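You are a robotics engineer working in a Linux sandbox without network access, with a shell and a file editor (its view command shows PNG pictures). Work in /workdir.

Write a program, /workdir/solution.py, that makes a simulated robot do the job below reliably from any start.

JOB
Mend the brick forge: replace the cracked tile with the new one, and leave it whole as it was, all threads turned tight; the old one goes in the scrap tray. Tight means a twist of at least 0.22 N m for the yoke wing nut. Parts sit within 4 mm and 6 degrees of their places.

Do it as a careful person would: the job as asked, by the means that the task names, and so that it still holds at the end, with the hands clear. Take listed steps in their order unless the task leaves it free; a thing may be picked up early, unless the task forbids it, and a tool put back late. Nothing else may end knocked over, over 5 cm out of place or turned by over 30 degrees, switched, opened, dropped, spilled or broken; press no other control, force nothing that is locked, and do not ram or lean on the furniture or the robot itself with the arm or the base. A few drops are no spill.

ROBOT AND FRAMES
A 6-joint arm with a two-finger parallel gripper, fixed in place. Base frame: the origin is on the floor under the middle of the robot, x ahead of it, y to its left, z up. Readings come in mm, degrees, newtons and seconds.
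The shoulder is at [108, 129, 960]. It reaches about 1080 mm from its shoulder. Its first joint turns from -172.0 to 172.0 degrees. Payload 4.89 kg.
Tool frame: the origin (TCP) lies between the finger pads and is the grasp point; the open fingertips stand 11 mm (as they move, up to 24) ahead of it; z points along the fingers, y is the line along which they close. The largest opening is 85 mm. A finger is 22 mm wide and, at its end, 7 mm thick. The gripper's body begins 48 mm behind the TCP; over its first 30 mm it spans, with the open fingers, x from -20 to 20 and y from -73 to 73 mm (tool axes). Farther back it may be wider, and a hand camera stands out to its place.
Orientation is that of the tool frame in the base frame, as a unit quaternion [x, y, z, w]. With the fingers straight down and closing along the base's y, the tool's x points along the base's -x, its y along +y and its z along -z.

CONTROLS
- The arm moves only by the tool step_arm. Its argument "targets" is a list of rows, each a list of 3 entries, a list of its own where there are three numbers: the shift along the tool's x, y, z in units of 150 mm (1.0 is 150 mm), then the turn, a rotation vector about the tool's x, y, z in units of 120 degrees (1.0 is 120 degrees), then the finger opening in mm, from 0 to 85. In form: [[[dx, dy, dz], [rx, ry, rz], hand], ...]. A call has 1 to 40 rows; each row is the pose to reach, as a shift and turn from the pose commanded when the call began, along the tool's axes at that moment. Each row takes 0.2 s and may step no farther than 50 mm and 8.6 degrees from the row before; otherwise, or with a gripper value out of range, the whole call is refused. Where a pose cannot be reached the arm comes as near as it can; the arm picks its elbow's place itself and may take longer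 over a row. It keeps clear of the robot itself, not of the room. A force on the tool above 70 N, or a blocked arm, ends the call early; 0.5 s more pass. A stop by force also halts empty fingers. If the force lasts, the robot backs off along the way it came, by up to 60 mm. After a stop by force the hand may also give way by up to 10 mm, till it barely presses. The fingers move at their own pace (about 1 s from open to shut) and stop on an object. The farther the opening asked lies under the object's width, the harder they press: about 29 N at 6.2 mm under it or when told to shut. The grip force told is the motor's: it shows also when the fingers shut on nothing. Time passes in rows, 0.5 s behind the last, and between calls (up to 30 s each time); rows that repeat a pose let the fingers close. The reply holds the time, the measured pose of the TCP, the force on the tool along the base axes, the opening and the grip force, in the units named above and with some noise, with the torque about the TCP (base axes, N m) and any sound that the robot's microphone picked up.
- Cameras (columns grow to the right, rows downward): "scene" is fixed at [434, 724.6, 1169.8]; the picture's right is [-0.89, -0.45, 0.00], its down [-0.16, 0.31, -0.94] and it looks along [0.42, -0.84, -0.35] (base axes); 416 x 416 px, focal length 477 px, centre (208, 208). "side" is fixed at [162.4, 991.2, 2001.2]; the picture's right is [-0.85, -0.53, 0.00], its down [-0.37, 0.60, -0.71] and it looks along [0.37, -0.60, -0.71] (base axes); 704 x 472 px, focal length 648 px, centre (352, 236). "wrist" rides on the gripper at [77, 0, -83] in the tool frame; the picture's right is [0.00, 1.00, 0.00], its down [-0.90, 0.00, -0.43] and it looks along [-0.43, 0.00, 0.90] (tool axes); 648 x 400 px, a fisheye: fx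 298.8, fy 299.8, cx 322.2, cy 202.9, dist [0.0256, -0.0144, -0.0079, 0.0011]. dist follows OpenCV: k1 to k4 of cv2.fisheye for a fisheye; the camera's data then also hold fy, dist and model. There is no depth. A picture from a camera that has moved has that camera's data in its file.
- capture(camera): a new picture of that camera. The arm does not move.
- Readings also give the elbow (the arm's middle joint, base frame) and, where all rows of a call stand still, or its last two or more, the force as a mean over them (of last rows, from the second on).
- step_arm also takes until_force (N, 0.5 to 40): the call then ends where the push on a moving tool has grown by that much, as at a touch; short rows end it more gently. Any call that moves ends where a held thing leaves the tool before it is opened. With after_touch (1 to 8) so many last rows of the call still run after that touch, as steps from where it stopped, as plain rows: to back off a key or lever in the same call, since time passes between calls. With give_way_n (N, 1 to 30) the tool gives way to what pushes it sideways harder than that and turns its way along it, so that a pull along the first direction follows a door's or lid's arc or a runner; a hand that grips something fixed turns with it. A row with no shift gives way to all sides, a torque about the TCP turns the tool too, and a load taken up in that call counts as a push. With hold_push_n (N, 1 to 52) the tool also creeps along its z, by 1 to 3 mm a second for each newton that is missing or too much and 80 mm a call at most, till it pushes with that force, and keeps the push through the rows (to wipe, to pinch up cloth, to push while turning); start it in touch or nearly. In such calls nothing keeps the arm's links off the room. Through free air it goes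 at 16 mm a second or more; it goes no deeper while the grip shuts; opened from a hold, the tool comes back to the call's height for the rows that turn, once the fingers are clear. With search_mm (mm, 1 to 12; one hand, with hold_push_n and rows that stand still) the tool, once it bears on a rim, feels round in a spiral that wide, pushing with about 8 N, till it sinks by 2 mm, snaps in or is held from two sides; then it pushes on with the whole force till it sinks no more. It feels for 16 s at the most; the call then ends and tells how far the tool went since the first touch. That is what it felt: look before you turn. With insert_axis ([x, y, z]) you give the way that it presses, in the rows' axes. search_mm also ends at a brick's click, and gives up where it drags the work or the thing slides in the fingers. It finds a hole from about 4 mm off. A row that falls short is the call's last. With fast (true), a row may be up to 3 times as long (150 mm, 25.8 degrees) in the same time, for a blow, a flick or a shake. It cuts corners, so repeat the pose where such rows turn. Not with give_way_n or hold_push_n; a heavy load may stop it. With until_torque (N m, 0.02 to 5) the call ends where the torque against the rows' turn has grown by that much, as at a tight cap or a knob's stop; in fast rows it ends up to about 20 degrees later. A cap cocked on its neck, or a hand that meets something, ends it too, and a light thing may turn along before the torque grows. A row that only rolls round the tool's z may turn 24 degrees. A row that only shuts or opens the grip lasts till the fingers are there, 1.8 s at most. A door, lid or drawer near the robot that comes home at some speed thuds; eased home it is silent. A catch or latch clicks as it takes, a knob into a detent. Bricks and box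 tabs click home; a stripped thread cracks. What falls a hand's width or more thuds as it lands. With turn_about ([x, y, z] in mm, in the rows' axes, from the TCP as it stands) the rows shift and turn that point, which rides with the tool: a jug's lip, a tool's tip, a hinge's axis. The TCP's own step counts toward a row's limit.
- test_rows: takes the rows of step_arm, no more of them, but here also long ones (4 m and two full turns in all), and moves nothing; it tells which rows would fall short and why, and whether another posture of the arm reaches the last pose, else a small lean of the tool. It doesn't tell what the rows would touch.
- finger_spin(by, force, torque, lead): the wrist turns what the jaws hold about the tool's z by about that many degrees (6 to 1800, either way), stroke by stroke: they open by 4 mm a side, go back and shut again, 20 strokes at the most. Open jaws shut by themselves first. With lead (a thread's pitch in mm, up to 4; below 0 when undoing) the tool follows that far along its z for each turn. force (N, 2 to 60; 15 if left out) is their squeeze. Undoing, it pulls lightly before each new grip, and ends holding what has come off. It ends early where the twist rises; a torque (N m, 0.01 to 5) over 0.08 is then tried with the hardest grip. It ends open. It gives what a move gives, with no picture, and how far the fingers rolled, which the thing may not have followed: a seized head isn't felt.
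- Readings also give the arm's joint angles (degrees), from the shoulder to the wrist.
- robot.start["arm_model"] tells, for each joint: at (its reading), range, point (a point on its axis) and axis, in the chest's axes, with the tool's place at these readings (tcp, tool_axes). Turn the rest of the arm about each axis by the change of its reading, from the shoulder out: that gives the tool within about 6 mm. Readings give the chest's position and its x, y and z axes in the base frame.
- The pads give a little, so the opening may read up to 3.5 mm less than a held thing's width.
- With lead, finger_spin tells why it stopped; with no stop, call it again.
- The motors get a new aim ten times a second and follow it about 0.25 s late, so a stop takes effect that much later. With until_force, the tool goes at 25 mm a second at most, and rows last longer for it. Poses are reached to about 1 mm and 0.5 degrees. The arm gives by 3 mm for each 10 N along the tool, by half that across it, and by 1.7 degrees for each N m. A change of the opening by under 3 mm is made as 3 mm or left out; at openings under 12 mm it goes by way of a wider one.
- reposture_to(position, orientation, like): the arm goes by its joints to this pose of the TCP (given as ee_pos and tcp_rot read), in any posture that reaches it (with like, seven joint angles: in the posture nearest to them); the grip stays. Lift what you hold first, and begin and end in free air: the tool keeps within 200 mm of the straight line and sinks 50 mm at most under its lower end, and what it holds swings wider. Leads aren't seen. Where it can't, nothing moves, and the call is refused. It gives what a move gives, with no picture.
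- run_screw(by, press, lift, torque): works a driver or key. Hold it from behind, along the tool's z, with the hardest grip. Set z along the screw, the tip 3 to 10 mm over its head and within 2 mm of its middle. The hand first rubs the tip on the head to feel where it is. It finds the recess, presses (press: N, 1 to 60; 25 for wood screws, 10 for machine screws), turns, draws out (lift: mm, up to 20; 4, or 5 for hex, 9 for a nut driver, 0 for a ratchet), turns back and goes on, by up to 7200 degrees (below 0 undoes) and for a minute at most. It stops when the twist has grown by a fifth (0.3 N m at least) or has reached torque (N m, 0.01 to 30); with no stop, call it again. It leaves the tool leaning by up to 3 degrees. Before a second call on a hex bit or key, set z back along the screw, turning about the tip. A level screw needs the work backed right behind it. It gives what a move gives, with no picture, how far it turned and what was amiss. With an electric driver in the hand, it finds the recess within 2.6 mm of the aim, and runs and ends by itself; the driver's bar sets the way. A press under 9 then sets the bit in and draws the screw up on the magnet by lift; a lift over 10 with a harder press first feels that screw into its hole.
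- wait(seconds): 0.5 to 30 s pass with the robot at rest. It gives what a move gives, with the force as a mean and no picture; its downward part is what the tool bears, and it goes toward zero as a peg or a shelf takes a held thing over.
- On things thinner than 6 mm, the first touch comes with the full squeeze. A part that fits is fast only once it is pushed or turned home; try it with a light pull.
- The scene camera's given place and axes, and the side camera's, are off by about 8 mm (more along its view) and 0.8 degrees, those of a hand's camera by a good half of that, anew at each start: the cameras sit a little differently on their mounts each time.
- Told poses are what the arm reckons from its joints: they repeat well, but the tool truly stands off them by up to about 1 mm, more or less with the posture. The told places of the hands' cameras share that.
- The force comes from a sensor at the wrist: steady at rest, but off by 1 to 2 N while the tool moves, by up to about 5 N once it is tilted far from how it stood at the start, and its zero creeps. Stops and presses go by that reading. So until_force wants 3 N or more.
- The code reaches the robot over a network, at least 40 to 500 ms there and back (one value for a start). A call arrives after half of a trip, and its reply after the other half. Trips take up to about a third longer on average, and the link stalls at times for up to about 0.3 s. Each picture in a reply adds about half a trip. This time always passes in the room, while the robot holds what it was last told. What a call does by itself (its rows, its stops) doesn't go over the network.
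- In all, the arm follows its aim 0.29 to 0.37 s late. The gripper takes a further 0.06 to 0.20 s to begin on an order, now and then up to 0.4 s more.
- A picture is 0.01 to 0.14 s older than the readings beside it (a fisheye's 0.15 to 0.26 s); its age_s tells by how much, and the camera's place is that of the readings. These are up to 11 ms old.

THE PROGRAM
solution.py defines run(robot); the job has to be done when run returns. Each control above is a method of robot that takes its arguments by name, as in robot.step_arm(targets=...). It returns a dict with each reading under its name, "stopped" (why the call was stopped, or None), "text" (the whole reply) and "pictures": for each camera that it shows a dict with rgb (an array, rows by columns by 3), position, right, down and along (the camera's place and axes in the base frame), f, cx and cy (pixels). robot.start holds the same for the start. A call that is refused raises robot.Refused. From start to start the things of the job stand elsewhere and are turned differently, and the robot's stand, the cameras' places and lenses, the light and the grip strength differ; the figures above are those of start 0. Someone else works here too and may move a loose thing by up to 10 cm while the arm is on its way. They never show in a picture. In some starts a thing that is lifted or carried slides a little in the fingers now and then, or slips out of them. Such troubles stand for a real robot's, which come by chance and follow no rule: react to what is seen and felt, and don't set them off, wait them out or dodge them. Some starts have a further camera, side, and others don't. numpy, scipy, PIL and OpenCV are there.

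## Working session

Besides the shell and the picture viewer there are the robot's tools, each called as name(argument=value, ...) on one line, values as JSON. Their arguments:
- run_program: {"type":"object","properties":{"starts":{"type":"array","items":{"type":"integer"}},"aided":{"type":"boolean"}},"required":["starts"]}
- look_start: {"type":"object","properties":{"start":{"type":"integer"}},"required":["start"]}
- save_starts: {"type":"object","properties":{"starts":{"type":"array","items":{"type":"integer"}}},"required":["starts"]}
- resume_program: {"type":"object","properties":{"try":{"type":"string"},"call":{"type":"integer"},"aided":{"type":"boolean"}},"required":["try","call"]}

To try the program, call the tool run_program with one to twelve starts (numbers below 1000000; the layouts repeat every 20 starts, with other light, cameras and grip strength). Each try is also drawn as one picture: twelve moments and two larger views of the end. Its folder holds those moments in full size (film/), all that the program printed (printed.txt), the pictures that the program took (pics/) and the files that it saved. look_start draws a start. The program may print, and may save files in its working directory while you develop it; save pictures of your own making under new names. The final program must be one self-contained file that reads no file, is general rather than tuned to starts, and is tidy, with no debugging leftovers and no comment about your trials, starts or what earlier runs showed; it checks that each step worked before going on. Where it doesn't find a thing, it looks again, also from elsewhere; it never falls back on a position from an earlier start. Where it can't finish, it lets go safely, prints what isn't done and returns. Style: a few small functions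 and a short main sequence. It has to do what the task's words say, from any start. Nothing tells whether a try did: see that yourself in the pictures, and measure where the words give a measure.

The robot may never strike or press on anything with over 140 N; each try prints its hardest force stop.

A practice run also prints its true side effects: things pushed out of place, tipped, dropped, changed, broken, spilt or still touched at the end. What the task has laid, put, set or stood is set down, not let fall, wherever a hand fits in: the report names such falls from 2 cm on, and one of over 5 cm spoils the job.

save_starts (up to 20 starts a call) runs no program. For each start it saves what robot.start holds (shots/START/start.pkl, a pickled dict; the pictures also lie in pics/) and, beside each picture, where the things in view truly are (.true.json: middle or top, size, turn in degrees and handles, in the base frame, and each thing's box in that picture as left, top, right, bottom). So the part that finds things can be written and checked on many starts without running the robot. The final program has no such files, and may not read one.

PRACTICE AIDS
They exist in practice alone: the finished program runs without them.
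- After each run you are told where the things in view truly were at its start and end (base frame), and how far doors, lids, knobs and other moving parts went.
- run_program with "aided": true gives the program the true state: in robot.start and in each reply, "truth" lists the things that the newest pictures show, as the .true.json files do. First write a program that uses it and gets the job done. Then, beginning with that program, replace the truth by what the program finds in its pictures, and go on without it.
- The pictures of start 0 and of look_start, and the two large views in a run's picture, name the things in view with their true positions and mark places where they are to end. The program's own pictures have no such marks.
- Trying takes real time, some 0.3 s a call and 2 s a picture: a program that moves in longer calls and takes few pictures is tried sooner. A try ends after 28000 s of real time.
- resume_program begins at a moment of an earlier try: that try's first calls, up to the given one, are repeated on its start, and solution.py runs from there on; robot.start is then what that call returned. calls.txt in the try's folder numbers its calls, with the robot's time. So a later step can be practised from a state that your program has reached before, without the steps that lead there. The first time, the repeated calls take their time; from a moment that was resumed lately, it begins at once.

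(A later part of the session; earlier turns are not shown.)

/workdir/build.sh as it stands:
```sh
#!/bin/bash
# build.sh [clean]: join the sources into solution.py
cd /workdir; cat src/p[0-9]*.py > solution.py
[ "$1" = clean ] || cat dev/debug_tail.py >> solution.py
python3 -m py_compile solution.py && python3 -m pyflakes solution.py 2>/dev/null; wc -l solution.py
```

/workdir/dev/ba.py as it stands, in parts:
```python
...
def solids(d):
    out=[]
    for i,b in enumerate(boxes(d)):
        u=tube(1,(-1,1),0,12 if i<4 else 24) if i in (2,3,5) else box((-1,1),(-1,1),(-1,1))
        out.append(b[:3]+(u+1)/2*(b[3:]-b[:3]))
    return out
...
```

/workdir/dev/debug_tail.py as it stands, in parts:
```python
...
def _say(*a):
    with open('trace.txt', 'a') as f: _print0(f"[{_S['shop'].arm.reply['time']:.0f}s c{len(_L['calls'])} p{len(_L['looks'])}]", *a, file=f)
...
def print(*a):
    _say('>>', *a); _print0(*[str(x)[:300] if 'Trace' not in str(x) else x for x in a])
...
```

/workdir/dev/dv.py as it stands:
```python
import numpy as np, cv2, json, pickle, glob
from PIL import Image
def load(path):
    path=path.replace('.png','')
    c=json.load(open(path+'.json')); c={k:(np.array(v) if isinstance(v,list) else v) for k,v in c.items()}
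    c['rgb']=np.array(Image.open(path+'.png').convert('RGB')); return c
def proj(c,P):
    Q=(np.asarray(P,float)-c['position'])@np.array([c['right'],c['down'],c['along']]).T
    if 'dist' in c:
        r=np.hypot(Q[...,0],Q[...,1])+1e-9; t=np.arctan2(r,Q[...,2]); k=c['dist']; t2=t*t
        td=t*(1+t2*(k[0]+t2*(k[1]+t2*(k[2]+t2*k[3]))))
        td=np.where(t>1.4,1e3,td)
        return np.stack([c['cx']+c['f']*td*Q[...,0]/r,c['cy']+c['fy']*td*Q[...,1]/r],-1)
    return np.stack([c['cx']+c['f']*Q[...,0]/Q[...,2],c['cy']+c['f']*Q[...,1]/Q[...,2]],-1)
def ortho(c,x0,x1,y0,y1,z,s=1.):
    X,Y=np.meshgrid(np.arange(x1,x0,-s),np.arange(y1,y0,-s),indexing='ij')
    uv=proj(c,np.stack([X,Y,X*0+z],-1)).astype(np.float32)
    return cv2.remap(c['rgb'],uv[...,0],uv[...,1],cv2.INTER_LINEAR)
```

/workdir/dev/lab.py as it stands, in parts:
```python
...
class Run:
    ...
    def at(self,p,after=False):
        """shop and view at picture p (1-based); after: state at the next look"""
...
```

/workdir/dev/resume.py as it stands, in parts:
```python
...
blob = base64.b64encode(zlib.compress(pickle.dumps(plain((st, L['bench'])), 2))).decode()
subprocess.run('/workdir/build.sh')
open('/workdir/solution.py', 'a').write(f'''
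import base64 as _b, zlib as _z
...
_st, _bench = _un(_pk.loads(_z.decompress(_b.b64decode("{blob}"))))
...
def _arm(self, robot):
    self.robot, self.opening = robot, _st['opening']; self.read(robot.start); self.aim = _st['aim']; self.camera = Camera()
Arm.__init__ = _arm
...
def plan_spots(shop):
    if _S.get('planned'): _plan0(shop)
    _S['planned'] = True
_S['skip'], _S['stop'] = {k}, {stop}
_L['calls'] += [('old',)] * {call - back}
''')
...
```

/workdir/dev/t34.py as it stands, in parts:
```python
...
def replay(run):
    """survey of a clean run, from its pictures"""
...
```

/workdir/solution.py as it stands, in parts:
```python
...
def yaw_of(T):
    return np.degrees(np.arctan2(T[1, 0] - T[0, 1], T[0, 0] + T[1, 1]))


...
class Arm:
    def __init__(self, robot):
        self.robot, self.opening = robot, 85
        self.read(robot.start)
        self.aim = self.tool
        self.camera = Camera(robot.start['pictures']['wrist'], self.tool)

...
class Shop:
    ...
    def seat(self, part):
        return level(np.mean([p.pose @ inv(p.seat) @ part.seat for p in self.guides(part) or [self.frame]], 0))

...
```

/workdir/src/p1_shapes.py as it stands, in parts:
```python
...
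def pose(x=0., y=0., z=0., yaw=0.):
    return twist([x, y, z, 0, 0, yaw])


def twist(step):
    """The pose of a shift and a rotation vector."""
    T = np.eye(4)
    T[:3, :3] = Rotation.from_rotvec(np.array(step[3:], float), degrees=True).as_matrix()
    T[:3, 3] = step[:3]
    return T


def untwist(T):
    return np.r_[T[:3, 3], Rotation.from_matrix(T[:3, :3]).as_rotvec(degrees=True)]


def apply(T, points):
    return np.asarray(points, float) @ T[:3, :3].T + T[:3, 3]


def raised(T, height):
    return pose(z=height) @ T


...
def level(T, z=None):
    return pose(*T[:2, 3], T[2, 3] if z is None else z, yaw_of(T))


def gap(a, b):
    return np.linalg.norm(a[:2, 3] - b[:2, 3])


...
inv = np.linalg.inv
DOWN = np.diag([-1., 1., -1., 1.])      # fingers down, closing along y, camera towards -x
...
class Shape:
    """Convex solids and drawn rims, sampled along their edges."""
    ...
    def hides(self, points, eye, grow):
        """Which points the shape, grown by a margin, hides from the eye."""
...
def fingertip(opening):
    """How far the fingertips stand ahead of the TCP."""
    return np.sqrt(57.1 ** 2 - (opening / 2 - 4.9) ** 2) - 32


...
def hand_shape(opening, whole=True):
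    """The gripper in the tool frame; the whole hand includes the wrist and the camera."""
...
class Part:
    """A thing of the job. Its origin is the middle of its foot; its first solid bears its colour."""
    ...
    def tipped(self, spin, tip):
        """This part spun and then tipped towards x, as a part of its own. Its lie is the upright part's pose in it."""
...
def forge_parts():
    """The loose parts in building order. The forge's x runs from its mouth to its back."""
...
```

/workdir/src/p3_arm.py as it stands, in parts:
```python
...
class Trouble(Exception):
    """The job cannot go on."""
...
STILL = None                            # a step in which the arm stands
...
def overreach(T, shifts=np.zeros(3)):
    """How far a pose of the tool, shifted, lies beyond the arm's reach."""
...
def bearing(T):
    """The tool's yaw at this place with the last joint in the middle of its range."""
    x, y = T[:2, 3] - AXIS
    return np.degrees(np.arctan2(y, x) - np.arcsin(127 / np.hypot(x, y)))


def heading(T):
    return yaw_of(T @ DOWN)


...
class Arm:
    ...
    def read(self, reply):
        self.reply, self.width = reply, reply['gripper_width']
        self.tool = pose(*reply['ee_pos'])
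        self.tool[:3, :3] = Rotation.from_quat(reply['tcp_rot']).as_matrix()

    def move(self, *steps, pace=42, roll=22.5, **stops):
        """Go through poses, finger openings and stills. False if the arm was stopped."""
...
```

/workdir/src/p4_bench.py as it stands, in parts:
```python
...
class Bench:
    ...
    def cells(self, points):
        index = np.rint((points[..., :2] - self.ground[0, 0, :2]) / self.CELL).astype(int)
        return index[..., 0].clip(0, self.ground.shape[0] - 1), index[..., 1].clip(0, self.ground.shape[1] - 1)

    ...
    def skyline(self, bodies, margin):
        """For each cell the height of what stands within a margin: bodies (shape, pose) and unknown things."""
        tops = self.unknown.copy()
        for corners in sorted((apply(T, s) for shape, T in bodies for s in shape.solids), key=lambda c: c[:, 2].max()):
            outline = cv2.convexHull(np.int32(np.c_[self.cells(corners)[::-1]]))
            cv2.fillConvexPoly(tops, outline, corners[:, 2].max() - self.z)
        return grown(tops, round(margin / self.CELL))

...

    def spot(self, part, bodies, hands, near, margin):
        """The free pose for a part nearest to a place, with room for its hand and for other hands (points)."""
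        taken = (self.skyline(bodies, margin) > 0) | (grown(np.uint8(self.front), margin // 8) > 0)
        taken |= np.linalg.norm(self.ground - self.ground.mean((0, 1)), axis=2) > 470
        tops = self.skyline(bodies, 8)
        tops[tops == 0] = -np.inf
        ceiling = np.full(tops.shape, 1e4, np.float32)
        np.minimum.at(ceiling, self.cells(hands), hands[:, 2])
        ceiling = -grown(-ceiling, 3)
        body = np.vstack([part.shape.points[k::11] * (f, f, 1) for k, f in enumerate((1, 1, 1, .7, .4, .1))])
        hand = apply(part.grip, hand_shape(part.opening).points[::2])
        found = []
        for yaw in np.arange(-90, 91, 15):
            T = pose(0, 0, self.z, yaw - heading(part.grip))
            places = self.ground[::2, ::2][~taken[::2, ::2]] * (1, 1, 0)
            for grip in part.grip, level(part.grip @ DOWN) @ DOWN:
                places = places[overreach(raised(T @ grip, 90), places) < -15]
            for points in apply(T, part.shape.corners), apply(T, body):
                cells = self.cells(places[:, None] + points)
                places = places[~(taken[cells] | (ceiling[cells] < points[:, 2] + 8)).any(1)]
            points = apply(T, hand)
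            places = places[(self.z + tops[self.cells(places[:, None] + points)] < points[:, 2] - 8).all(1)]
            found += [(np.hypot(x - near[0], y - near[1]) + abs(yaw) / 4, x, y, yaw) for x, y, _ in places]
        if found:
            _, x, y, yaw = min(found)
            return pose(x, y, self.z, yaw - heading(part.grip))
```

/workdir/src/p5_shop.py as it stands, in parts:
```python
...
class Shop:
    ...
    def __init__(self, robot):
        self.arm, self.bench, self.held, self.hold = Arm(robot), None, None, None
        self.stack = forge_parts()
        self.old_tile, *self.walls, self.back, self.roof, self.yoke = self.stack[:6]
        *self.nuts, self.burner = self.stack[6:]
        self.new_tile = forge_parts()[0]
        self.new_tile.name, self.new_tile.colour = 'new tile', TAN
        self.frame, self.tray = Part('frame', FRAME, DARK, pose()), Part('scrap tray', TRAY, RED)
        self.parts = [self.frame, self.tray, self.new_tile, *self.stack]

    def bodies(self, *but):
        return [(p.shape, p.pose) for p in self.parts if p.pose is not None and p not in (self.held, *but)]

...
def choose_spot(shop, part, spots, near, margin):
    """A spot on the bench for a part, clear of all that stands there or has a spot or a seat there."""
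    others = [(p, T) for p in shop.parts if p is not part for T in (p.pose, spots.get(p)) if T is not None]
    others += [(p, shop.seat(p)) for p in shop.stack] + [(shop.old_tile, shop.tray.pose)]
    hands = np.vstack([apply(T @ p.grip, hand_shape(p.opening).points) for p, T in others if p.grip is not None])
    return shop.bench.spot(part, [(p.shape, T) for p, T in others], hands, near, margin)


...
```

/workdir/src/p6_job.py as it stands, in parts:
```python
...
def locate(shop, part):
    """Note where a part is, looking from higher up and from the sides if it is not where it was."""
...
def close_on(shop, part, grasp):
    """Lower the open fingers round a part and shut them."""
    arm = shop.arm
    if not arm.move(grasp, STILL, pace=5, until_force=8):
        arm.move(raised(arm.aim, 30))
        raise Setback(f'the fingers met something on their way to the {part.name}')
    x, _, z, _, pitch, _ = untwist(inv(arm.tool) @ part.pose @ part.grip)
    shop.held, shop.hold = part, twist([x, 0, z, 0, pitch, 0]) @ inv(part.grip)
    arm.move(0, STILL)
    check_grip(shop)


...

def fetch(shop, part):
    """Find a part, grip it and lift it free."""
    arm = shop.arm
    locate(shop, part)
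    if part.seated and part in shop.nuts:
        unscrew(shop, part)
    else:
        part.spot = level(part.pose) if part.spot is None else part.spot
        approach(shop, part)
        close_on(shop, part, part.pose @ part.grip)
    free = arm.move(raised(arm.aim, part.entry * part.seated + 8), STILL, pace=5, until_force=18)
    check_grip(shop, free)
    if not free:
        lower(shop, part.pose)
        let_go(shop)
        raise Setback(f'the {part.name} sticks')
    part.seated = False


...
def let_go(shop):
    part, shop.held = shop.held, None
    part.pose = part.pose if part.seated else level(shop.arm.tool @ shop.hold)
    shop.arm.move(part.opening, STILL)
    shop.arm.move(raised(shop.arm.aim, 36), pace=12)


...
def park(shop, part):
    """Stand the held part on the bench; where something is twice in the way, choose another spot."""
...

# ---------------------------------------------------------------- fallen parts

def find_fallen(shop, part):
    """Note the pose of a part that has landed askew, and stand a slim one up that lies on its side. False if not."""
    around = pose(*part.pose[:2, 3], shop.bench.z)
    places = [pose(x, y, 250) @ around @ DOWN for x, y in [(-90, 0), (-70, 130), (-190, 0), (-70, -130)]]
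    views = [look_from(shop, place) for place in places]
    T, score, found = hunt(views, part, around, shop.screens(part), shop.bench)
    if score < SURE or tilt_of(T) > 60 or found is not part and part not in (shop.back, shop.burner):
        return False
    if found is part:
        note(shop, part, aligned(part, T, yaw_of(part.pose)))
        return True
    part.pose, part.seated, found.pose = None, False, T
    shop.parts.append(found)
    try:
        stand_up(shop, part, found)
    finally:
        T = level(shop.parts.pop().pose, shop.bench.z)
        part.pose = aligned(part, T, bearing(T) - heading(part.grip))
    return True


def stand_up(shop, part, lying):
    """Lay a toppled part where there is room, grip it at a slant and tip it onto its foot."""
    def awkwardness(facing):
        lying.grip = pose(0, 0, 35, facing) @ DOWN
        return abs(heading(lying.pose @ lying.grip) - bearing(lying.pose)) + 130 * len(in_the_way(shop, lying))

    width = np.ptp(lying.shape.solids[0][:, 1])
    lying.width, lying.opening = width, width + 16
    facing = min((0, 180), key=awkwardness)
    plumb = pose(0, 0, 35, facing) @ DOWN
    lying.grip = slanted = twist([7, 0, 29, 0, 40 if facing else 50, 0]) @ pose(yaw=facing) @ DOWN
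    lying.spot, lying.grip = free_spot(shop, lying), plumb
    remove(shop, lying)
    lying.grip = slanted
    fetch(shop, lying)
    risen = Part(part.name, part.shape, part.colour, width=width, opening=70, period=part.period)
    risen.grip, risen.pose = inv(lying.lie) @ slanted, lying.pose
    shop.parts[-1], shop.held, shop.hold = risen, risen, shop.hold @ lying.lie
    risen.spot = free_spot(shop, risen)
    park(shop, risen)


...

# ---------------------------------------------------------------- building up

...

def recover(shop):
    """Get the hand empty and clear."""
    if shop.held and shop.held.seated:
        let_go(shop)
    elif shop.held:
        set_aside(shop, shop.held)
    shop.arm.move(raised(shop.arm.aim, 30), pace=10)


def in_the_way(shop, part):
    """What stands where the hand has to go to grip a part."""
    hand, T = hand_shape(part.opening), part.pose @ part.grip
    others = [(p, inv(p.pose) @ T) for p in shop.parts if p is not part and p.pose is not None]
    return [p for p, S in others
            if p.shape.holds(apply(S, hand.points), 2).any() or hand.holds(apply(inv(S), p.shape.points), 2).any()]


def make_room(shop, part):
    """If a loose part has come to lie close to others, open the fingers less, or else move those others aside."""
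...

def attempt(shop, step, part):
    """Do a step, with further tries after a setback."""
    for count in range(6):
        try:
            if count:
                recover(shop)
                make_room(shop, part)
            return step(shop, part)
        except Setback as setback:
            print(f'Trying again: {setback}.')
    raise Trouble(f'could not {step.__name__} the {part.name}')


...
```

```bash
cd /workdir; cat > dev/t50.py <<'E'
from lab import *
import collections
from multiprocessing import Pool
def blockers(shop, part, T, opening):
    hand=hand_shape(opening)
    return [p for p in shop.parts if p is not part and p.pose is not None and gap(p.pose,T)<p.shape.radius+150 and (
        p.shape.hides(apply(inv(p.pose)@T,hand.points),apply(inv(p.pose),(0,0,1e5)),1).any() or hand.hides(apply(inv(T)@p.pose,p.shape.points),apply(inv(T),(0,0,-1e5)),1).any())]
def grips(part,base,width,full=True):
    out=[]
    for slide,turn,pitch,roll,back in product(range(-96,97,12),range(0,360,30),(0,-25,25),(0,-20,20),(0,5)):
        g=base@pose(slide,0,14,turn)@twist([0,0,0,roll,pitch,0])@pose(z=-14-back)
        x,y,z=apply(inv(g),part.shape.points).T
        y=y[(abs(x)<8)&(z<fingertip(width)-5)&(z>-20)&(abs(y)<width/2+15)]
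        if len(y) and abs(y.max()-width/2)<1.2 and abs(y.min()+width/2)<1.2 and apply(g,hand_shape(width).corners)[:,2].min()>0:
            out.append((abs(slide)+abs(pitch)+abs(roll)*1.5+back,g,width))
    return sorted(out,key=lambda o:o[0])
G={}
def job(name):
    R=Run(name); rng=np.random.default_rng(R.s); res=[]
    for call,pname,step,st in R.L['steps']:
        if step!='install': continue
        shop,_=R.at(8)
        for q in shop.parts: q.pose,q.seated,q.spot,q.seat=st['poses'][q.name]
        shop.held=None; part=shop.P[pname]; T0=part.pose
        if pname not in G:
            G[pname]=[grips(part,part.grip,part.width)]
            if pname=='yoke': G[pname].append([g for s in (-1,1) for g in grips(part,part.grip@pose(0,21.4*s,-4),3)])
        base=len(blockers(shop,part,T0@part.grip,part.opening))
        tops=shop.bench.skyline(shop.bodies(part),0)+shop.bench.front; n=0
        for _ in range(400):
            a,d=rng.uniform(0,6.283),rng.uniform(30,100); T=pose(d*np.cos(a),d*np.sin(a))@T0
            if tops[shop.bench.cells(apply(T,part.shape.points))].any(): continue
            part.pose=T; n+=1
            def free(g,w):
                H=T@g; return abs(heading(H)-bearing(H))<130 and overreach(H)<-5 and not blockers(shop,part,H,w+6)
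            b=blockers(shop,part,T@part.grip,part.width+6)
            if not b: k='free' if overreach(T@part.grip)<-3 else 'far'
            elif any(free(g,w) for _,g,w in G[pname][0]): k='alt'
            elif all(not p.seated and p not in (shop.frame,shop.tray,shop.old_tile) for p in b): k='others'
            elif len(G[pname])>1 and any(free(g,w) for _,g,w in G[pname][1]): k='rib'
            else: k='stuck:'+('tray' if shop.tray in b and len(b)==1 else 'forge')
            if k=='alt' and all(not p.seated and p not in (shop.frame,shop.tray,shop.old_tile) for p in b): k='alt/others'
            res.append((pname,k))
            if n==12: break
        res.append((pname,'BASE%d'%base))
    return res,{k:[len(x) for x in v] for k,v in G.items()}
if __name__=='__main__':
    with Pool(6) as p: out=p.map(job,[f'020_start{s}' for s in range(100,112)])
    C=collections.defaultdict(collections.Counter)
    for res,_ in out:
        for n,k in res: C[n][k]+=1; C['all'][k]+=1
    print(out[0][1])
    for n,c in C.items(): print(n,dict(c))
E
cd dev; nproc; time OMP_NUM_THREADS=1 python3 t50.py
```

```text
2
{'new tile': [164], 'left wall': [160], 'right wall': [160], 'back brick': [84], 'roof': [92], 'yoke': [88, 360], 'left wing nut': [36], 'right wing nut': [36], 'burner': [96]}
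new tile {'free': 85, 'alt/others': 39, 'BASE0': 12, 'far': 12, 'alt': 1, 'others': 2}
all {'free': 1014, 'alt/others': 77, 'BASE0': 107, 'far': 54, 'alt': 103, 'stuck:forge': 26, 'others': 3, 'rib': 3, 'BASE1': 1, 'stuck:tray': 4}
left wall {'free': 113, 'BASE0': 12, 'alt': 17, 'alt/others': 14}
right wall {'free': 141, 'BASE0': 12, 'far': 2, 'alt': 1}
back brick {'free': 115, 'far': 8, 'alt': 12, 'stuck:forge': 1, 'BASE0': 12, 'others': 1, 'alt/others': 7}
roof {'free': 113, 'far': 17, 'BASE0': 12, 'alt/others': 7}
yoke {'alt': 30, 'free': 104, 'BASE0': 12, 'rib': 3, 'alt/others': 7}
left wing nut {'free': 110, 'alt/others': 3, 'BASE0': 12, 'alt': 14, 'stuck:forge': 13, 'stuck:tray': 2, 'far': 2}
right wing nut {'free': 111, 'BASE0': 11, 'alt': 19, 'stuck:forge': 12, 'BASE1': 1, 'stuck:tray': 2}
burner {'free': 122, 'far': 13, 'BASE0': 12, 'alt': 9}
real	0m18.093s
user	0m32.727s
sys	0m0.263s
```

```bash
cd /workdir; python3 - <<'E'
p='src/p4_bench.py'; s=open(p).read()
s=s.replace('''    def spot(self, part, bodies, hands, near, margin):
        """The free pose for a part nearest to a place, with room for its hand and for other hands (points)."""
''','''    def spot(self, part, grips, bodies, hands, near, margin):
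        """The free pose for a part nearest to a place, with room for its grips and for other hands (points)."""
''')
old=s[s.index("        hand = apply(part.grip, hand_shape(part.opening).points[::2])"):s.index("            for points in apply(T, part.shape.corners), apply(T, body):")]
new='''        hand = np.vstack([apply(grip, hand_shape(part.opening).points[::2]) for grip in grips])
        found = []
        for yaw in np.arange(-90, 91, 15):
            T = pose(0, 0, self.z, yaw - heading(part.grip))
            places = self.ground[::2, ::2][~taken[::2, ::2]] * (1, 1, 0)
            for grip in grips:
                places = places[(overreach(raised(T @ grip, 90), places) < -15) & (abs(heading(T @ grip)) < 110)]
'''
s=s.replace(old,new); open(p,'w').write(s)

p='src/p5_shop.py'; s=open(p).read()
s=s.replace("shop.bench.spot(part, [(p.shape, T) for p, T in others], hands, near, margin)","shop.bench.spot(part, [part.grip], [(p.shape, T) for p, T in others], hands, near, margin)")
s=s.replace("""        self.stack = forge_parts()
""","""        self.knocks = []                # the grips, as poses of the tool, that met something
        self.stack = forge_parts()
""")
open(p,'w').write(s)

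p='src/p6_job.py'; s=open(p).read()
s=s.replace('''    if not arm.move(grasp, STILL, pace=5, until_force=8):
        arm.move(raised(arm.aim, 30))
''','''    if not arm.move(grasp @ pose(z=-20), grasp, STILL, pace=5, until_force=8):
        shop.knocks.append(grasp)
        arm.move(arm.aim @ pose(z=-30))
''')
s=s.replace('''def fetch(shop, part):
    """Find a part, grip it and lift it free."""
    arm = shop.arm
    locate(shop, part)
''','''def take(shop, part):
    """Grip a part and lift it free."""
    arm = shop.arm
''')
s=s.replace("    shop.arm.move(raised(shop.arm.aim, 36), pace=12)\n","    shop.arm.move(shop.arm.aim @ pose(z=-36), pace=12)\n")
old=s[s.index("# ---------------------------------------------------------------- fallen parts"):s.index("def find_fallen(")]
new='''# ---------------------------------------------------------------- parts that are hemmed in or have fallen

BLOCKED = 100                           # the hindrance of one thing in the hand's way


def hindrance(shop, part, grip):
    """How much speaks against a grip: things in the hand's way down, an earlier knock, the limits of the arm."""
    def meets(shape, points, S, way):
        return shape.hides(apply(inv(S), points), apply(inv(S), (0, 0, way * 1e5)), 1).any()

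    hand, T, bench = hand_shape(part.opening), part.pose @ grip, shop.bench
    points = apply(T, hand.points)
    count = sum(meets(shape, points, S, 1) or meets(hand, apply(S, shape.points), T, -1)
                for shape, S in shop.bodies(part) if gap(S, T) < shape.radius + 200)
    count += sum(np.linalg.norm(untwist(inv(T) @ knock)) < 15 for knock in shop.knocks)
    count += 3 * (abs(heading(T) - bearing(T)) > 130 or overreach(T) > -6 or points[:, 2].min() < bench.z)
    return BLOCKED * count + .5 * np.sum(points[:, 2] - bench.z < bench.unknown[bench.cells(points)])


def closes_on(part, grip):
    """Whether the middles of both pads bear on a part at its usual width."""
    x, y, z = apply(inv(grip), part.shape.points).T
    near = (abs(x) < 11) & (z > -20) & (z < fingertip(part.width) - 5)
    rest = [near & (side * y > part.width / 2 - 1.2) for side in (-1, 1)]
    return all((x[r] < -2).any() and (x[r] > 2).any() and abs(y[r]).max() < part.width / 2 + 1.2 for r in rest)


def freest_grip(shop, part):
    """The least hindered grip on a part: its usual one slid along, turned round or leaning."""
    found = []
    for slide, turn, pitch, roll, back in product(range(-96, 97, 12), range(0, 360, 30), *[(0, -22, 22)] * 2, (0, 5)):
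        grip = part.grip @ pose(slide, 0, 14, turn) @ twist([0, 0, 0, roll, pitch, 0]) @ pose(z=-14 - back)
        if closes_on(part, grip):
            odd = abs(slide) + abs(pitch) + abs(roll) + back + abs(heading(part.pose @ grip) - bearing(part.pose)) / 6
            found.append((hindrance(shop, part, grip) + .6 * odd, grip))
    return min(found, key=lambda f: f[0], default=(0, part.grip))[1]


def free_spot(shop, part, *grips):
    """A spot towards the front of the bench, for a part that stays there only for a moment."""
    for margin in (40, 24, 12, 4):
        near = shop.frame.pose[:2, 3] - (100, 0)
        spot = shop.bench.spot(part, [part.grip, *grips], shop.bodies(part), np.zeros((0, 3)), near, margin)
        if spot is not None:
            return spot
    raise Trouble(f'there is no room to take a new grip on the {part.name}')


def move_clear(shop, part, grip):
    """Take a part by another grip and set it down where there is room for its own."""
    before = part.spot, part.grip
    part.spot, part.grip = free_spot(shop, part, grip), grip
    try:
        take(shop, part)
        park(shop, part)
    finally:
        part.spot, part.grip = before


def fetch(shop, part):
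    """Find a part and take it. If it lies close to other things, open the fingers less, or move it clear first."""
    locate(shop, part)
    if not part.seated and hindrance(shop, part, part.grip) >= BLOCKED:
        part.opening = part.width + 6
        if hindrance(shop, part, part.grip) >= BLOCKED:
            move_clear(shop, part, freest_grip(shop, part))
            locate(shop, part)
    take(shop, part)


'''
s=s.replace(old,new)
old=s[s.index("def stand_up(shop, part, lying):"):s.index("# ---------------------------------------------------------------- building up")]
new='''def stand_up(shop, part, lying):
    """Lay a toppled part where there is room, grip it at a slant and tip it onto its foot."""
    lying.grip, lying.width = pose(z=35) @ DOWN, np.ptp(lying.shape.solids[0][:, 1])
    lying.opening = lying.width + 10
    grip = freest_grip(shop, lying)
    facing, slant = (0, 50) if abs(heading(grip)) < 90 else (180, 40)
    lying.grip = twist([7, 0, 29, 0, slant, 0]) @ pose(yaw=facing) @ DOWN
    move_clear(shop, lying, grip)
    locate(shop, lying)
    take(shop, lying)
    risen = Part(part.name, part.shape, part.colour, width=lying.width, opening=70, period=part.period)
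    risen.grip, risen.pose = inv(lying.lie) @ lying.grip, lying.pose
    shop.parts[-1], shop.held, shop.hold = risen, risen, shop.hold @ lying.lie
    risen.spot = free_spot(shop, risen, level(risen.grip @ DOWN) @ DOWN)
    park(shop, risen)


'''
s=s.replace(old,new)
old=s[s.index("def in_the_way(shop, part):"):s.index("def attempt(shop, step, part):")]
s=s.replace(old,'')
s=s.replace("""                recover(shop)
                make_room(shop, part)
""","""                recover(shop)
""")
open(p,'w').write(s)
E
./build.sh clean; awk 'length>120' src/*
cat > dev/t51.py <<'E'
from lab import *
import collections
R=Run('020_start100'); shop,_=R.at(8); shop.held=None
ps=[shop.new_tile,*shop.stack[1:]]
for b,sp in [(shop.burner,0),(shop.back,0),(shop.back,90)]:
    l=b.tipped(sp,90); l.grip,l.width=pose(z=35)@DOWN,np.ptp(l.shape.solids[0][:,1]); l.name+=' lying'; ps.append(l)
for part in ps:
    t=time.time(); ok=[]
    for a in product(range(-96, 97, 12), range(0, 360, 30), *[(0, -22, 22)] * 2, (0, 5)):
        slide,turn,pitch,roll,back=a
        if closes_on(part,part.grip @ pose(slide, 0, 14, turn) @ twist([0, 0, 0, roll, pitch, 0]) @ pose(z=-14 - back)): ok.append(a)
    print(part.name,len(ok),(0,0,0,0,0) in ok,[sorted(set(c)) for c in zip(*ok)],round(time.time()-t,1))
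# false alarms in the normal flow
for name in [f'020_start{s}' for s in range(100,112)]:
    R=Run(name); shop,_=R.at(8); shop.held=None; out=[]
    for call,pname,step,st in R.L['steps']:
        if step!='install': continue
        for q in shop.parts: q.pose,q.seated,q.spot,q.seat=st['poses'][q.name]
        p=shop.P[pname]; out.append(hindrance(shop,p,p.grip))
    print(name,out)
E
cd dev; python3 t51.py
```

```text
1272 solution.py
new tile 152 True [[-72, -60, -48, -36, -24, -12, 0, 12, 24, 36, 48, 60, 72], [0, 180], [-22, 0, 22], [0], [0, 5]] 0.1
left wall 148 True [[-96, -84, -72, -60, -48, -36, -24, -12, 0, 12, 24, 36, 48], [0, 180], [-22, 0, 22], [0], [0, 5]] 0.1
right wall 148 True [[-96, -84, -72, -60, -48, -36, -24, -12, 0, 12, 24, 36, 48], [0, 180], [-22, 0, 22], [0], [0, 5]] 0.1
back brick 44 True [[-24, -12, 0, 12, 24], [0, 180], [-22, 0, 22], [0], [0, 5]] 0.1
roof 72 True [[0], [0, 30, 60, 90, 120, 150, 180, 210, 240, 270, 300, 330], [-22, 0, 22], [0], [0, 5]] 0.2
yoke 112 True [[-60, -48, -36, -24, -12, 0, 12, 24, 36, 48, 60], [0, 180], [-22, 0, 22], [0], [0, 5]] 0.2
left wing nut 16 True [[0], [0, 30, 150, 180, 210, 330], [-22, 0, 22], [0], [0, 5]] 0.1
right wing nut 16 True [[0], [0, 30, 150, 180, 210, 330], [-22, 0, 22], [0], [0, 5]] 0.1
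burner 24 True [[0], [0, 30, 60, 90, 120, 150, 180, 210, 240, 270, 300, 330], [0], [0], [0, 5]] 0.2
burner lying 168 True [[-12, 0, 48, 60, 72], [0, 180], [-22, 0, 22], [-22, 0, 22], [0, 5]] 0.2
back brick lying 60 True [[-24, -12, 0, 12, 24], [0, 180], [-22, 0, 22], [0], [0, 5]] 0.1
back brick lying 68 True [[-36, -24, -12, 0, 12, 24, 36], [0, 180], [-22, 0, 22], [0], [0, 5]] 0.1
020_start100 [np.float64(0.0), np.float64(0.0), np.float64(0.0), np.float64(0.0), np.float64(0.0), np.float64(0.0), np.float64(0.0), np.float64(0.0), np.float64(0.0)]
020_start101 [np.float64(0.0), np.float64(0.0), np.float64(0.0), np.float64(0.0), np.float64(0.0), np.float64(0.0), np.float64(0.0), np.float64(0.0), np.float64(0.0)]
020_start102 [np.float64(0.0), np.float64(0.0), np.float64(0.0), np.float64(0.0), np.float64(0.0), np.float64(0.0), np.float64(0.0), np.float64(0.0), np.float64(0.0)]
020_start103 [np.float64(0.0), np.float64(0.0), np.float64(0.0), np.float64(0.0), np.float64(0.0), np.float64(0.0), np.float64(0.0), np.float64(0.0), np.float64(0.0)]
020_start104 [np.float64(0.0), np.float64(0.0), np.float64(0.0), np.float64(0.0), np.float64(0.0), np.float64(0.0), np.float64(0.0), np.float64(100.0), np.float64(0.0)]
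020_start105 [np.float64(0.0), np.float64(0.0), np.float64(0.0), np.float64(0.0), np.float64(0.0), np.float64(0.0), np.float64(0.0), np.float64(0.0), np.float64(0.0)]
020_start106 [np.float64(0.0), np.float64(0.0), np.float64(0.0), np.float64(0.0), np.float64(0.0), np.float64(0.0), np.float64(0.0), np.float64(0.0), np.float64(0.0)]
020_start107 [np.float64(0.0), np.float64(0.0), np.float64(0.0), np.float64(0.0), np.float64(0.0), np.float64(0.0), np.float64(0.0), np.float64(0.0), np.float64(0.0)]
020_start108 [np.float64(0.0), np.float64(0.0), np.float64(0.0), np.float64(0.0), np.float64(0.0), np.float64(0.0), np.float64(0.0), np.float64(0.0), np.float64(0.0)]
020_start109 [np.float64(3.0), np.float64(0.0), np.float64(0.0), np.float64(0.0), np.float64(0.0), np.float64(0.0), np.float64(0.0), np.float64(0.0), np.float64(0.0)]
020_start110 [np.float64(0.0), np.float64(0.0), np.float64(0.0), np.float64(0.0), np.float64(0.0), np.float64(0.0), np.float64(0.0), np.float64(0.0), np.float64(0.0)]
020_start111 [np.float64(0.0), np.float64(0.0), np.float64(0.0), np.float64(0.0), np.float64(0.0), np.float64(0.0), np.float64(0.0), np.float64(0.0), np.float64(0.0)]
```

```bash
cd /workdir; cat > dev/resume2.py <<'E'
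"""resume2.py RUN STEP STOP name=x,y[,yaw] ...: a debug solution.py that goes on in a clean run, the survey replayed from its pictures"""
from t34 import *
import base64, zlib, subprocess
run,k,stop=sys.argv[1],int(sys.argv[2]),int(sys.argv[3])
shop=replay(run); plan_spots(shop); P={p.name:p for p in shop.parts}
for a in sys.argv[4:]:
    n,v=a.split('='); v=[float(x) for x in v.split(',')]; p=P[n.replace('_',' ')]
    if len(v)==1: p.pose,p.seated=shop.seat(p),True
    else: p.pose,p.seated=pose(v[0],v[1],shop.bench.z,v[2] if len(v)>2 else yaw_of(p.spot)),False
st={'poses':{p.name:(p.pose,p.seated,p.spot,p.seat) for p in shop.parts},'mount':shop.arm.camera.mount,'tint':shop.arm.camera.tint,'opening':60}
def plain(o):
    if isinstance(o, np.ndarray): return ('A', o.dtype.str, o.shape, o.tobytes())
    if isinstance(o, np.generic): return o.item()
    if isinstance(o, dict): return {a: plain(b) for a, b in o.items()}
    if isinstance(o, (list, tuple)): return [plain(x) for x in o]
    return o
blob = base64.b64encode(zlib.compress(pickle.dumps(plain((st, shop.bench.__dict__)), 2))).decode()
subprocess.run('/workdir/build.sh')
t=open('/workdir/dev/resume.py').read(); t=t[t.index("write(f'''")+10:t.index("''')\nprint")]
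t=t.replace('{{','{').replace('}}','}').replace('{blob}',blob).replace('{k}',str(k)).replace('{stop}',str(stop)).replace('{call - back}','0').replace("self.aim = _st['aim']","self.aim = self.tool")
open('/workdir/solution.py','a').write(t)
E
sed -n '1,3p;395,425p' runs/029_start131/calls.txt | cut -c1-150; grep -n capture runs/029_start131/calls.txt | tail -14 | cut -c1-80; sed -n '20,40p' runs/029_start127/calls.txt | cut -c1-150
```

```text
1 3.2 s step_arm
2 3.2 s capture
3 10.1 s step_arm
395 788.1 s step_arm
396 789.6 s step_arm
397 791.0 s step_arm
398 791.9 s step_arm
399 793.9 s step_arm
400 794.0 s capture
401 795.1 s step_arm
402 799.5 s step_arm
403 799.5 s capture
404 801.9 s step_arm
405 802.9 s step_arm
406 804.8 s step_arm
407 804.9 s capture
408 807.2 s step_arm
409 808.2 s step_arm
410 810.2 s step_arm
411 810.3 s capture
412 812.5 s step_arm
413 813.4 s step_arm
414 815.2 s step_arm
415 815.3 s capture
416 818.3 s step_arm
417 819.3 s step_arm
418 820.6 s step_arm
419 821.6 s step_arm
420 823.4 s step_arm
421 823.5 s capture
422 825.4 s step_arm
423 826.4 s step_arm
424 828.1 s step_arm
425 828.2 s capture
392:392 783.7 s capture
400:400 794.0 s capture
403:403 799.5 s capture
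407:407 804.9 s capture
411:411 810.3 s capture
415:415 815.3 s capture
421:421 823.5 s capture
425:425 828.2 s capture
431:431 836.4 s capture
435:435 841.2 s capture
441:441 849.4 s capture
445:445 854.1 s capture
451:451 862.4 s capture
455:455 866.3 s capture
20 60.9 s step_arm
21 64.5 s step_arm
22 66.0 s step_arm
23 68.9 s step_arm
24 70.5 s step_arm
25 72.9 s step_arm
26 74.6 s step_arm
27 75.8 s step_arm
28 77.8 s step_arm
29 78.2 s capture
30 80.0 s step_arm
31 82.4 s step_arm
32 82.8 s capture
33 84.9 s step_arm
34 87.4 s step_arm
35 87.7 s capture
36 89.8 s step_arm
37 92.8 s step_arm
38 93.2 s capture
39 95.2 s step_arm
40 97.8 s step_arm
```

save_starts(starts=[127,131])

```text
shots/127: start.pkl, pics/000_scene.true.json, pics/000_wrist.true.json, pics/000_side.true.json
shots/131: start.pkl, pics/000_scene.true.json, pics/000_wrist.true.json, pics/000_side.true.json
```

```bash
cd /workdir/dev; python3 resume2.py 029_start131 14 14 burner=757,-133,0 left_wing_nut=942,-159,90 right_wing_nut=637,17,90 yoke=702,-4,-14 cracked_tile=811,-235,0 new_tile=0; cat >> ../solution.py <<'E'
_fg = freest_grip
def freest_grip(shop, part):
    g = _fg(shop, part); _say('GRIP', part.name, untwist(inv(part.grip) @ g), hindrance(shop, part, part.grip), hindrance(shop, part, g)); return g
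E
python3 -m py_compile ../solution.py; cat >> debug_tail.py <<'E'
_fg = freest_grip
def freest_grip(shop, part):
    g = _fg(shop, part); _say('GRIP', part.name, untwist(inv(part.grip) @ g), hindrance(shop, part, part.grip), hindrance(shop, part, g)); return g
E
```

```text
1350 solution.py
```

resume_program(try="029_start131", call=414)

```text
start 131: the program ran to its end; ended at 891 s after 44 calls; force stops 0; side effects: none; picture: runs/031_start131/film.png
truly, at the start (base frame, mm): brick forge frame middle [837.0, -17.0, 818.0], turned -106.0 degrees; new tile middle [823.0, 228.0, 750.0], turned 90.0 degrees; stepped wall brick middle [843.0, -60.0, 806.0], turned -106.0 degrees; stepped wall brick middle [865.0, 15.0, 806.0], turned 74.0 degrees; roof brick middle [854.0, -22.0, 876.0], turned -106.0 degrees; clamp yoke middle [854.0, -22.0, 879.0], turned -106.0 degrees; gas burner tube middle [854.0, -22.0, 935.0], turned -106.0 degrees; yoke wing nut middle [876.0, 55.0, 886.0], turned -106.0 degrees; yoke wing nut middle [832.0, -99.0, 886.0], turned -106.0 degrees; cracked tile middle [854.0, -22.0, 776.0], turned -106.0 degrees; scrap tray top [810.0, -235.0, 744.0], turned -90.0 degrees
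truly, at the end (base frame, mm): brick forge frame middle [837.0, -17.0, 818.0], turned -106.0 degrees; new tile middle [854.0, -22.0, 776.0], turned 74.0 degrees; stepped wall brick middle [844.0, -60.0, 806.0], turned -106.0 degrees; stepped wall brick middle [865.0, 16.0, 806.0], turned 74.0 degrees; roof brick middle [855.0, -23.0, 876.0], turned -106.0 degrees; clamp yoke middle [854.0, -22.0, 879.0], turned -106.0 degrees; gas burner tube middle [757.0, -133.0, 821.0], turned -90.0 degrees; yoke wing nut middle [942.0, -159.0, 751.0], turned 0.0 degrees; yoke wing nut middle [637.0, 17.0, 751.0], turned 0.0 degrees; cracked tile middle [811.0, -235.0, 754.0], turned -90.0 degrees; scrap tray top [810.0, -235.0, 744.0], turned -90.0 degrees
Stopped: test stop. Not done: install the yoke, install the left wing nut, install the right wing nut, clamp the yoke, install the burner
```

```bash
cd /workdir; cut -c1-220 runs/031_start131/trace.txt; cd dev; python3 resume2.py 029_start127 0 0 burner=720,-100,0
```

```text
[818s c3 p1] see yoke yoke:0.88 moved[-0.4 -0.3 -0.1 -0.5]
[818s c3 p1] GRIP yoke [36.  0.  0.  0.  0.  0.] 100.0 0.0
[823s c7 p2] see yoke yoke:0.81 yoke:0.81 yoke:0.81 yoke:0.81 yoke:0.81 yoke:0.81 yoke:0.81 moved[ 0.2 -0.2  0.  -0.2]
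[837s c13 p3] hover yoke [85. 84. 83. 86. 53. 52. 55. 33. 84. 86. 65. 80. 87. 49. 58. 52. 47.] hold[-0.3  0.6  0.3 -0.2  0.3  0. ]
[846s c16 p3]   lower 0.1 off[0.1 0.6 0.2 0. ] F[-0.5 -0.1 -3.1]
[852s c21 p4] see yoke yoke:0.92 moved[ 0.  -0.4 -0.1 -0.1]
[855s c24 p5] see yoke yoke:0.93 moved[ 0.   0.1 -0.1  0. ]
[859s c28 p6] see yoke yoke:0.95 moved[0.1 0.5 0.  0.1]
[872s c34 p7] hover yoke [80. 48. 79. 80. 80. 55. 35. 46. 61. 83. 45. 51. 82. 63. 44. 57. 66.] hold[-0.3  0.6  2.6 -0.2  0.3  0.1]
[872s c34 p7]   frame:0.93[-0.4 -1.5  0.   0.1]
[878s c37 p7]   lower 0.1 off[ 0.2  0.2  0.1 -0.2] F[-0.7 -0.7 -3.6]
[884s c42 p8] see yoke frame:0.94 yoke:0.82 yoke:0.82 yoke:0.82 yoke:0.82 yoke:0.82 yoke:0.82 yoke:0.82 moved[ 0.3  0.1 -0.1  0.3] seat[ 0.1  0.  -0.1  0.1] frame[ 0.4  0.2  0.  -0.1]
[884s c42 p8] >> Stopped: test stop. Not done: install the yoke, install the left wing nut, install the right wing nut, clamp the yoke, install the burner
1353 solution.py
```

resume_program(try="029_start127", call=28)

```text
start 127: the program ran to its end; ended at 586 s after 205 calls; force stops 0; side effects: none; picture: runs/032_start127/film.png
truly, at the start (base frame, mm): brick forge frame middle [720.0, 1.0, 818.0], turned -101.0 degrees; new tile middle [697.0, 280.0, 750.0], turned -56.0 degrees; stepped wall brick middle [730.0, -41.0, 806.0], turned -101.0 degrees; stepped wall brick middle [745.0, 36.0, 806.0], turned 79.0 degrees; roof brick middle [738.0, -2.0, 876.0], turned -101.0 degrees; clamp yoke middle [738.0, -2.0, 879.0], turned -101.0 degrees; gas burner tube middle [737.0, -2.0, 935.0], turned -101.0 degrees; yoke wing nut middle [753.0, 76.0, 886.0], turned -101.0 degrees; yoke wing nut middle [723.0, -81.0, 886.0], turned -101.0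 degrees; cracked tile middle [738.0, -2.0, 776.0], turned -101.0 degrees; scrap tray top [660.0, -185.0, 744.0], turned -90.0 degrees; scrap tray middle [660.0, -185.0, 755.0], turned -90.0 degrees; fire extinguisher middle [749.0, -475.0, 859.0], turned 180.0 degrees
truly, at the end (base frame, mm): brick forge frame middle [720.0, 1.0, 818.0], turned -101.0 degrees; new tile middle [697.0, 280.0, 750.0], turned -56.0 degrees; stepped wall brick middle [730.0, -41.0, 806.0], turned -101.0 degrees; stepped wall brick middle [745.0, 36.0, 806.0], turned 79.0 degrees; roof brick middle [738.0, -2.0, 876.0], turned -101.0 degrees; clamp yoke middle [738.0, -2.0, 879.0], turned -101.0 degrees; gas burner tube middle [742.0, -119.0, 759.0], turned -96.0 degrees; yoke wing nut middle [753.0, 76.0, 886.0], turned -101.0 degrees; yoke wing nut middle [723.0, -81.0, 886.0], turned -101.0 degrees; cracked tile middle [738.0, -2.0, 776.0], turned -101.0 degrees; scrap tray top [657.0, -191.0, 744.0], turned -91.0 degrees; scrap tray middle [657.0, -191.0, 755.0], turned -91.0 degrees
Trying again: the fingers met something on their way to the burner.
Trying again: the fingers met something on their way to the burner.
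Trying again: the fingers met something on their way to the burner.
Trying again: the fingers met something on their way to the burner.
Trying again: the fingers met something on their way to the burner.
Trying again: the fingers met something on their way to the burner.
Stopped: could not remove the burner. Not done: remove the burner, remove the right wing nut, remove the left wing nut, remove the yoke, remove the roof, remove the back brick, remove the right wall, remove the left wall, remove the cracked tile, install the new tile, install the left wall, install the right wall, install the back brick, install
```

```bash
cd /workdir; grep -v "see burner NO" runs/032_start127/trace.txt | cut -c1-200; python3 - <<'E'
import pickle,numpy as np
np.set_printoptions(precision=1,suppress=True)
L=pickle.load(open('/workdir/runs/032_start127/log.pkl','rb'))
for c in L['calls']:
    if c[0]=='move' and c[8]: print(c[4][:3,3],c[3][0][:3,3],c[6],c[7],c[8])
E
```

```text
[120s c27 p9] GRIP burner [ 48.    7.1  -3.6  -0.  -34.3 176.7] 900.0 100.0
[153s c31 p10] see burner burner:0.84 burner:0.80 moved[ 0.8  0.1  0.1 -0. ]
[159s c33 p10] >> Trying again: the fingers met something on their way to the burner.
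[203s c61 p19] GRIP burner [ 54.9   6.9  -2.3 -34.1 -34.1 173.4] 900.0 100.5
[236s c65 p20] see burner burner:0.82 moved[ 0.1  0.1 -0.   0. ]
[243s c67 p20] >> Trying again: the fingers met something on their way to the burner.
[288s c95 p29] GRIP burner [ 72.    7.1  -3.6  -0.  -34.3 176.7] 900.0 100.0
[320s c99 p30] see burner burner:0.78 burner:0.41 burner:0.45 burner:0.83 burner:0.40 burner:0.40 burner:0.83 moved[ 1.3  1.2  1.3 -0.7]
[327s c101 p30] >> Trying again: the fingers met something on their way to the burner.
[372s c129 p39] GRIP burner [ 53.1   6.9  -2.3  34.1 -34.1 173.4] 900.0 100.0
[406s c133 p40] see burner burner:0.83 burner:0.33 burner:0.74 burner:0.32 burner:0.31 burner:0.83 burner:0.34 moved[ 0.4 -0.   0.1  0.1]
[413s c135 p40] >> Trying again: the fingers met something on their way to the burner.
[458s c163 p49] GRIP burner [ 65.2  -0.    1.  -34.3   0.  176.7] 900.0 127.5
[490s c167 p50] see burner burner:0.98 moved[ 0.6  0.5 -0.  -0.5]
[497s c169 p50] >> Trying again: the fingers met something on their way to the burner.
[542s c197 p59] GRIP burner [ 48.    7.1  -3.6  -0.  -34.3 176.7] 900.0 200.0
[574s c201 p60] see burner burner:0.79 burner:0.77 moved[ 0.9  0.2  0.1 -0.2]
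[580s c203 p60] >> Trying again: the fingers met something on their way to the burner.
[580s c203 p60] >> Stopped: could not remove the burner. Not done: remove the burner, remove the right wing nut, remove the left wing nut, remove the yoke, remove the roof, remove the back brick, remo
[ 791.5 -134.8  782. ] [ 791.1 -131.4  774.4] [1.8, -1.2, 1.2] [0.17, 0.11, 0.04] stopped in row 11: the force on the tool changed by as much as was asked; the commanded pose now lies on the row's line, as far along as the tool got
[ 802.8 -136.6  784.2] [ 797.7 -131.4  772.4] [0.9, -1.6, 0.8] [0.22, 0.08, -0.07] stopped in row 16: the force on the tool changed by as much as was asked; the commanded pose now lies on the row's line, as far along as the tool got
[ 815.3 -136.1  780.9] [ 815.1 -133.8  772.9] [1.4, -1.4, 0.4] [0.19, 0.12, 0.05] stopped in row 13: the force on the tool changed by as much as was asked; the commanded pose now lies on the row's line, as far along as the tool got
[ 792.5 -135.8  783.1] [ 796.  -131.4  772.6] [0.7, -2.7, 0.7] [0.16, 0.01, 0.06] stopped in row 15: the force on the tool changed by as much as was asked; the commanded pose now lies on the row's line, as far along as the tool got
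[ 817.3 -126.7  787.4] [ 808.7 -125.6  768.7] [0.4, -0.6, 1.4] [0.14, 0.01, -0.09] stopped in row 25: the force on the tool changed by as much as was asked; the commanded pose now lies on the row's line, as far along as the tool got
[ 791.1 -133.3  782. ] [ 791.2 -130.8  773.9] [1.6, -1.9, 0.6] [0.25, 0.12, 0.02] stopped in row 11: the force on the tool changed by as much as was asked; the commanded pose now lies on the row's line, as far along as the tool got
```

```bash
cd /workdir/dev; cat > t52.py <<'E'
from lab import *
R=Run('032_start127'); shop,_=R.at(10); L=R.L
print(shop.bench.z, shop.frame.pose[:3,3], yaw_of(shop.frame.pose))
hand=hand_shape(30)
def dist(shape,pts): return np.min([(pts@e[:,:3].T+e[:,3]).max(1) for e in shape.planes],0)
dense=Shape(hand.solids,spacing=2)
for c in L['calls']:
    if c[0]=='move' and c[8]:
        T=c[4]; out=[]
        for p in shop.parts:
            if p.pose is None or p is shop.burner: continue
            d=dist(p.shape,apply(inv(p.pose)@T,dense.points)); 
            if d.min()<12: out.append((p.name,round(d.min(),1),dense.points[d.argmin()].round()))
        print(T[:3,3],round(apply(T,dense.points)[:,2].min()-shop.bench.z,1),out)
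E
python3 t52.py; ls ../runs/032_start127/film
```

```text
739.6806691023027 [738.56  -2.31 739.68] -10.894421139934181
[ 791.5 -134.8  782. ] 11.1 [('frame', np.float64(0.2), array([-11.,  18.,  24.]))]
[ 802.8 -136.6  784.2] 12.1 [('frame', np.float64(0.3), array([-11.,  18.,  24.]))]
[ 815.3 -136.1  780.9] 10.0 [('frame', np.float64(-0.3), array([11., 16., 24.]))]
[ 792.5 -135.8  783.1] 11.0 [('frame', np.float64(0.2), array([11., 19., 24.])), ('scrap tray', np.float64(9.6), array([ 15., -46., -20.])), ('yoke', np.float64(4.6), array([ 20.,  69., -80.]))]
[ 817.3 -126.7  787.4] 21.1 [('frame', np.float64(0.0), array([ 0., 22., 24.]))]
[ 791.1 -133.3  782. ] 11.1 [('frame', np.float64(-0.4), array([-11.,  16.,  24.]))]
00_0s.png
01_27s.png
02_65s.png
03_82s.png
04_107s.png
05_149s.png
06_187s.png
07_245s.png
08_333s.png
09_402s.png
10_513s.png
11_586s.png
```

View /workdir/runs/032_start127/film.png

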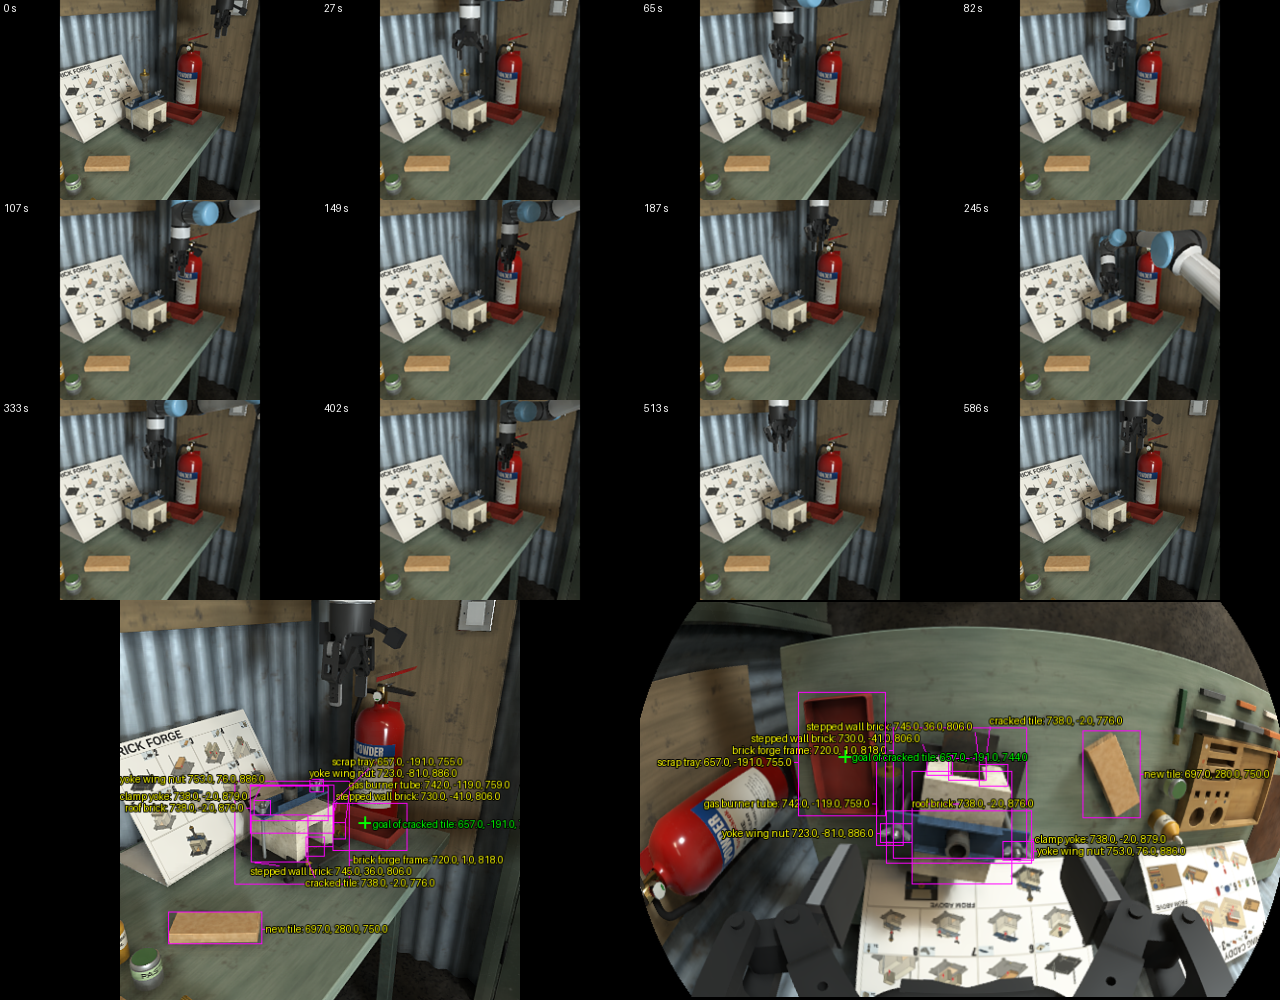

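```bash
cd /workdir/dev; cat > t53.py <<'E'
from lab import *
R=Run('032_start127'); shop,v=R.at(10); L=R.L
T=[f for f in L['fits'] if f[0]==10][0][2]
l=shop.burner.tipped(0,90); l.pose=T; shop.burner.pose=None; shop.parts.append(l); shop.knocks=[]
print(untwist(inv(shop.frame.pose)@T))
l.grip,l.width=pose(z=35)@DOWN,20
for l.opening in (26,28,30):
    out=[]
    for a in product(range(-96, 97, 6), (0,180), (0, -22, 22),(0,-11,11,-22,22), (0, 5)):
        slide,turn,pitch,roll,back=a; g=l.grip @ pose(slide, 0, 14, turn) @ twist([0, 0, 0, roll, pitch, 0]) @ pose(z=-14 - back)
        if closes_on(l,g):
            h=hindrance(shop,l,g)
            if h<100: out.append((a,h))
    print(l.opening,out)
E
python3 t53.py
```

```text
[  25.57 -113.7    -1.2    -4.71    0.22 -175.17]
26 []
28 []
30 []
```

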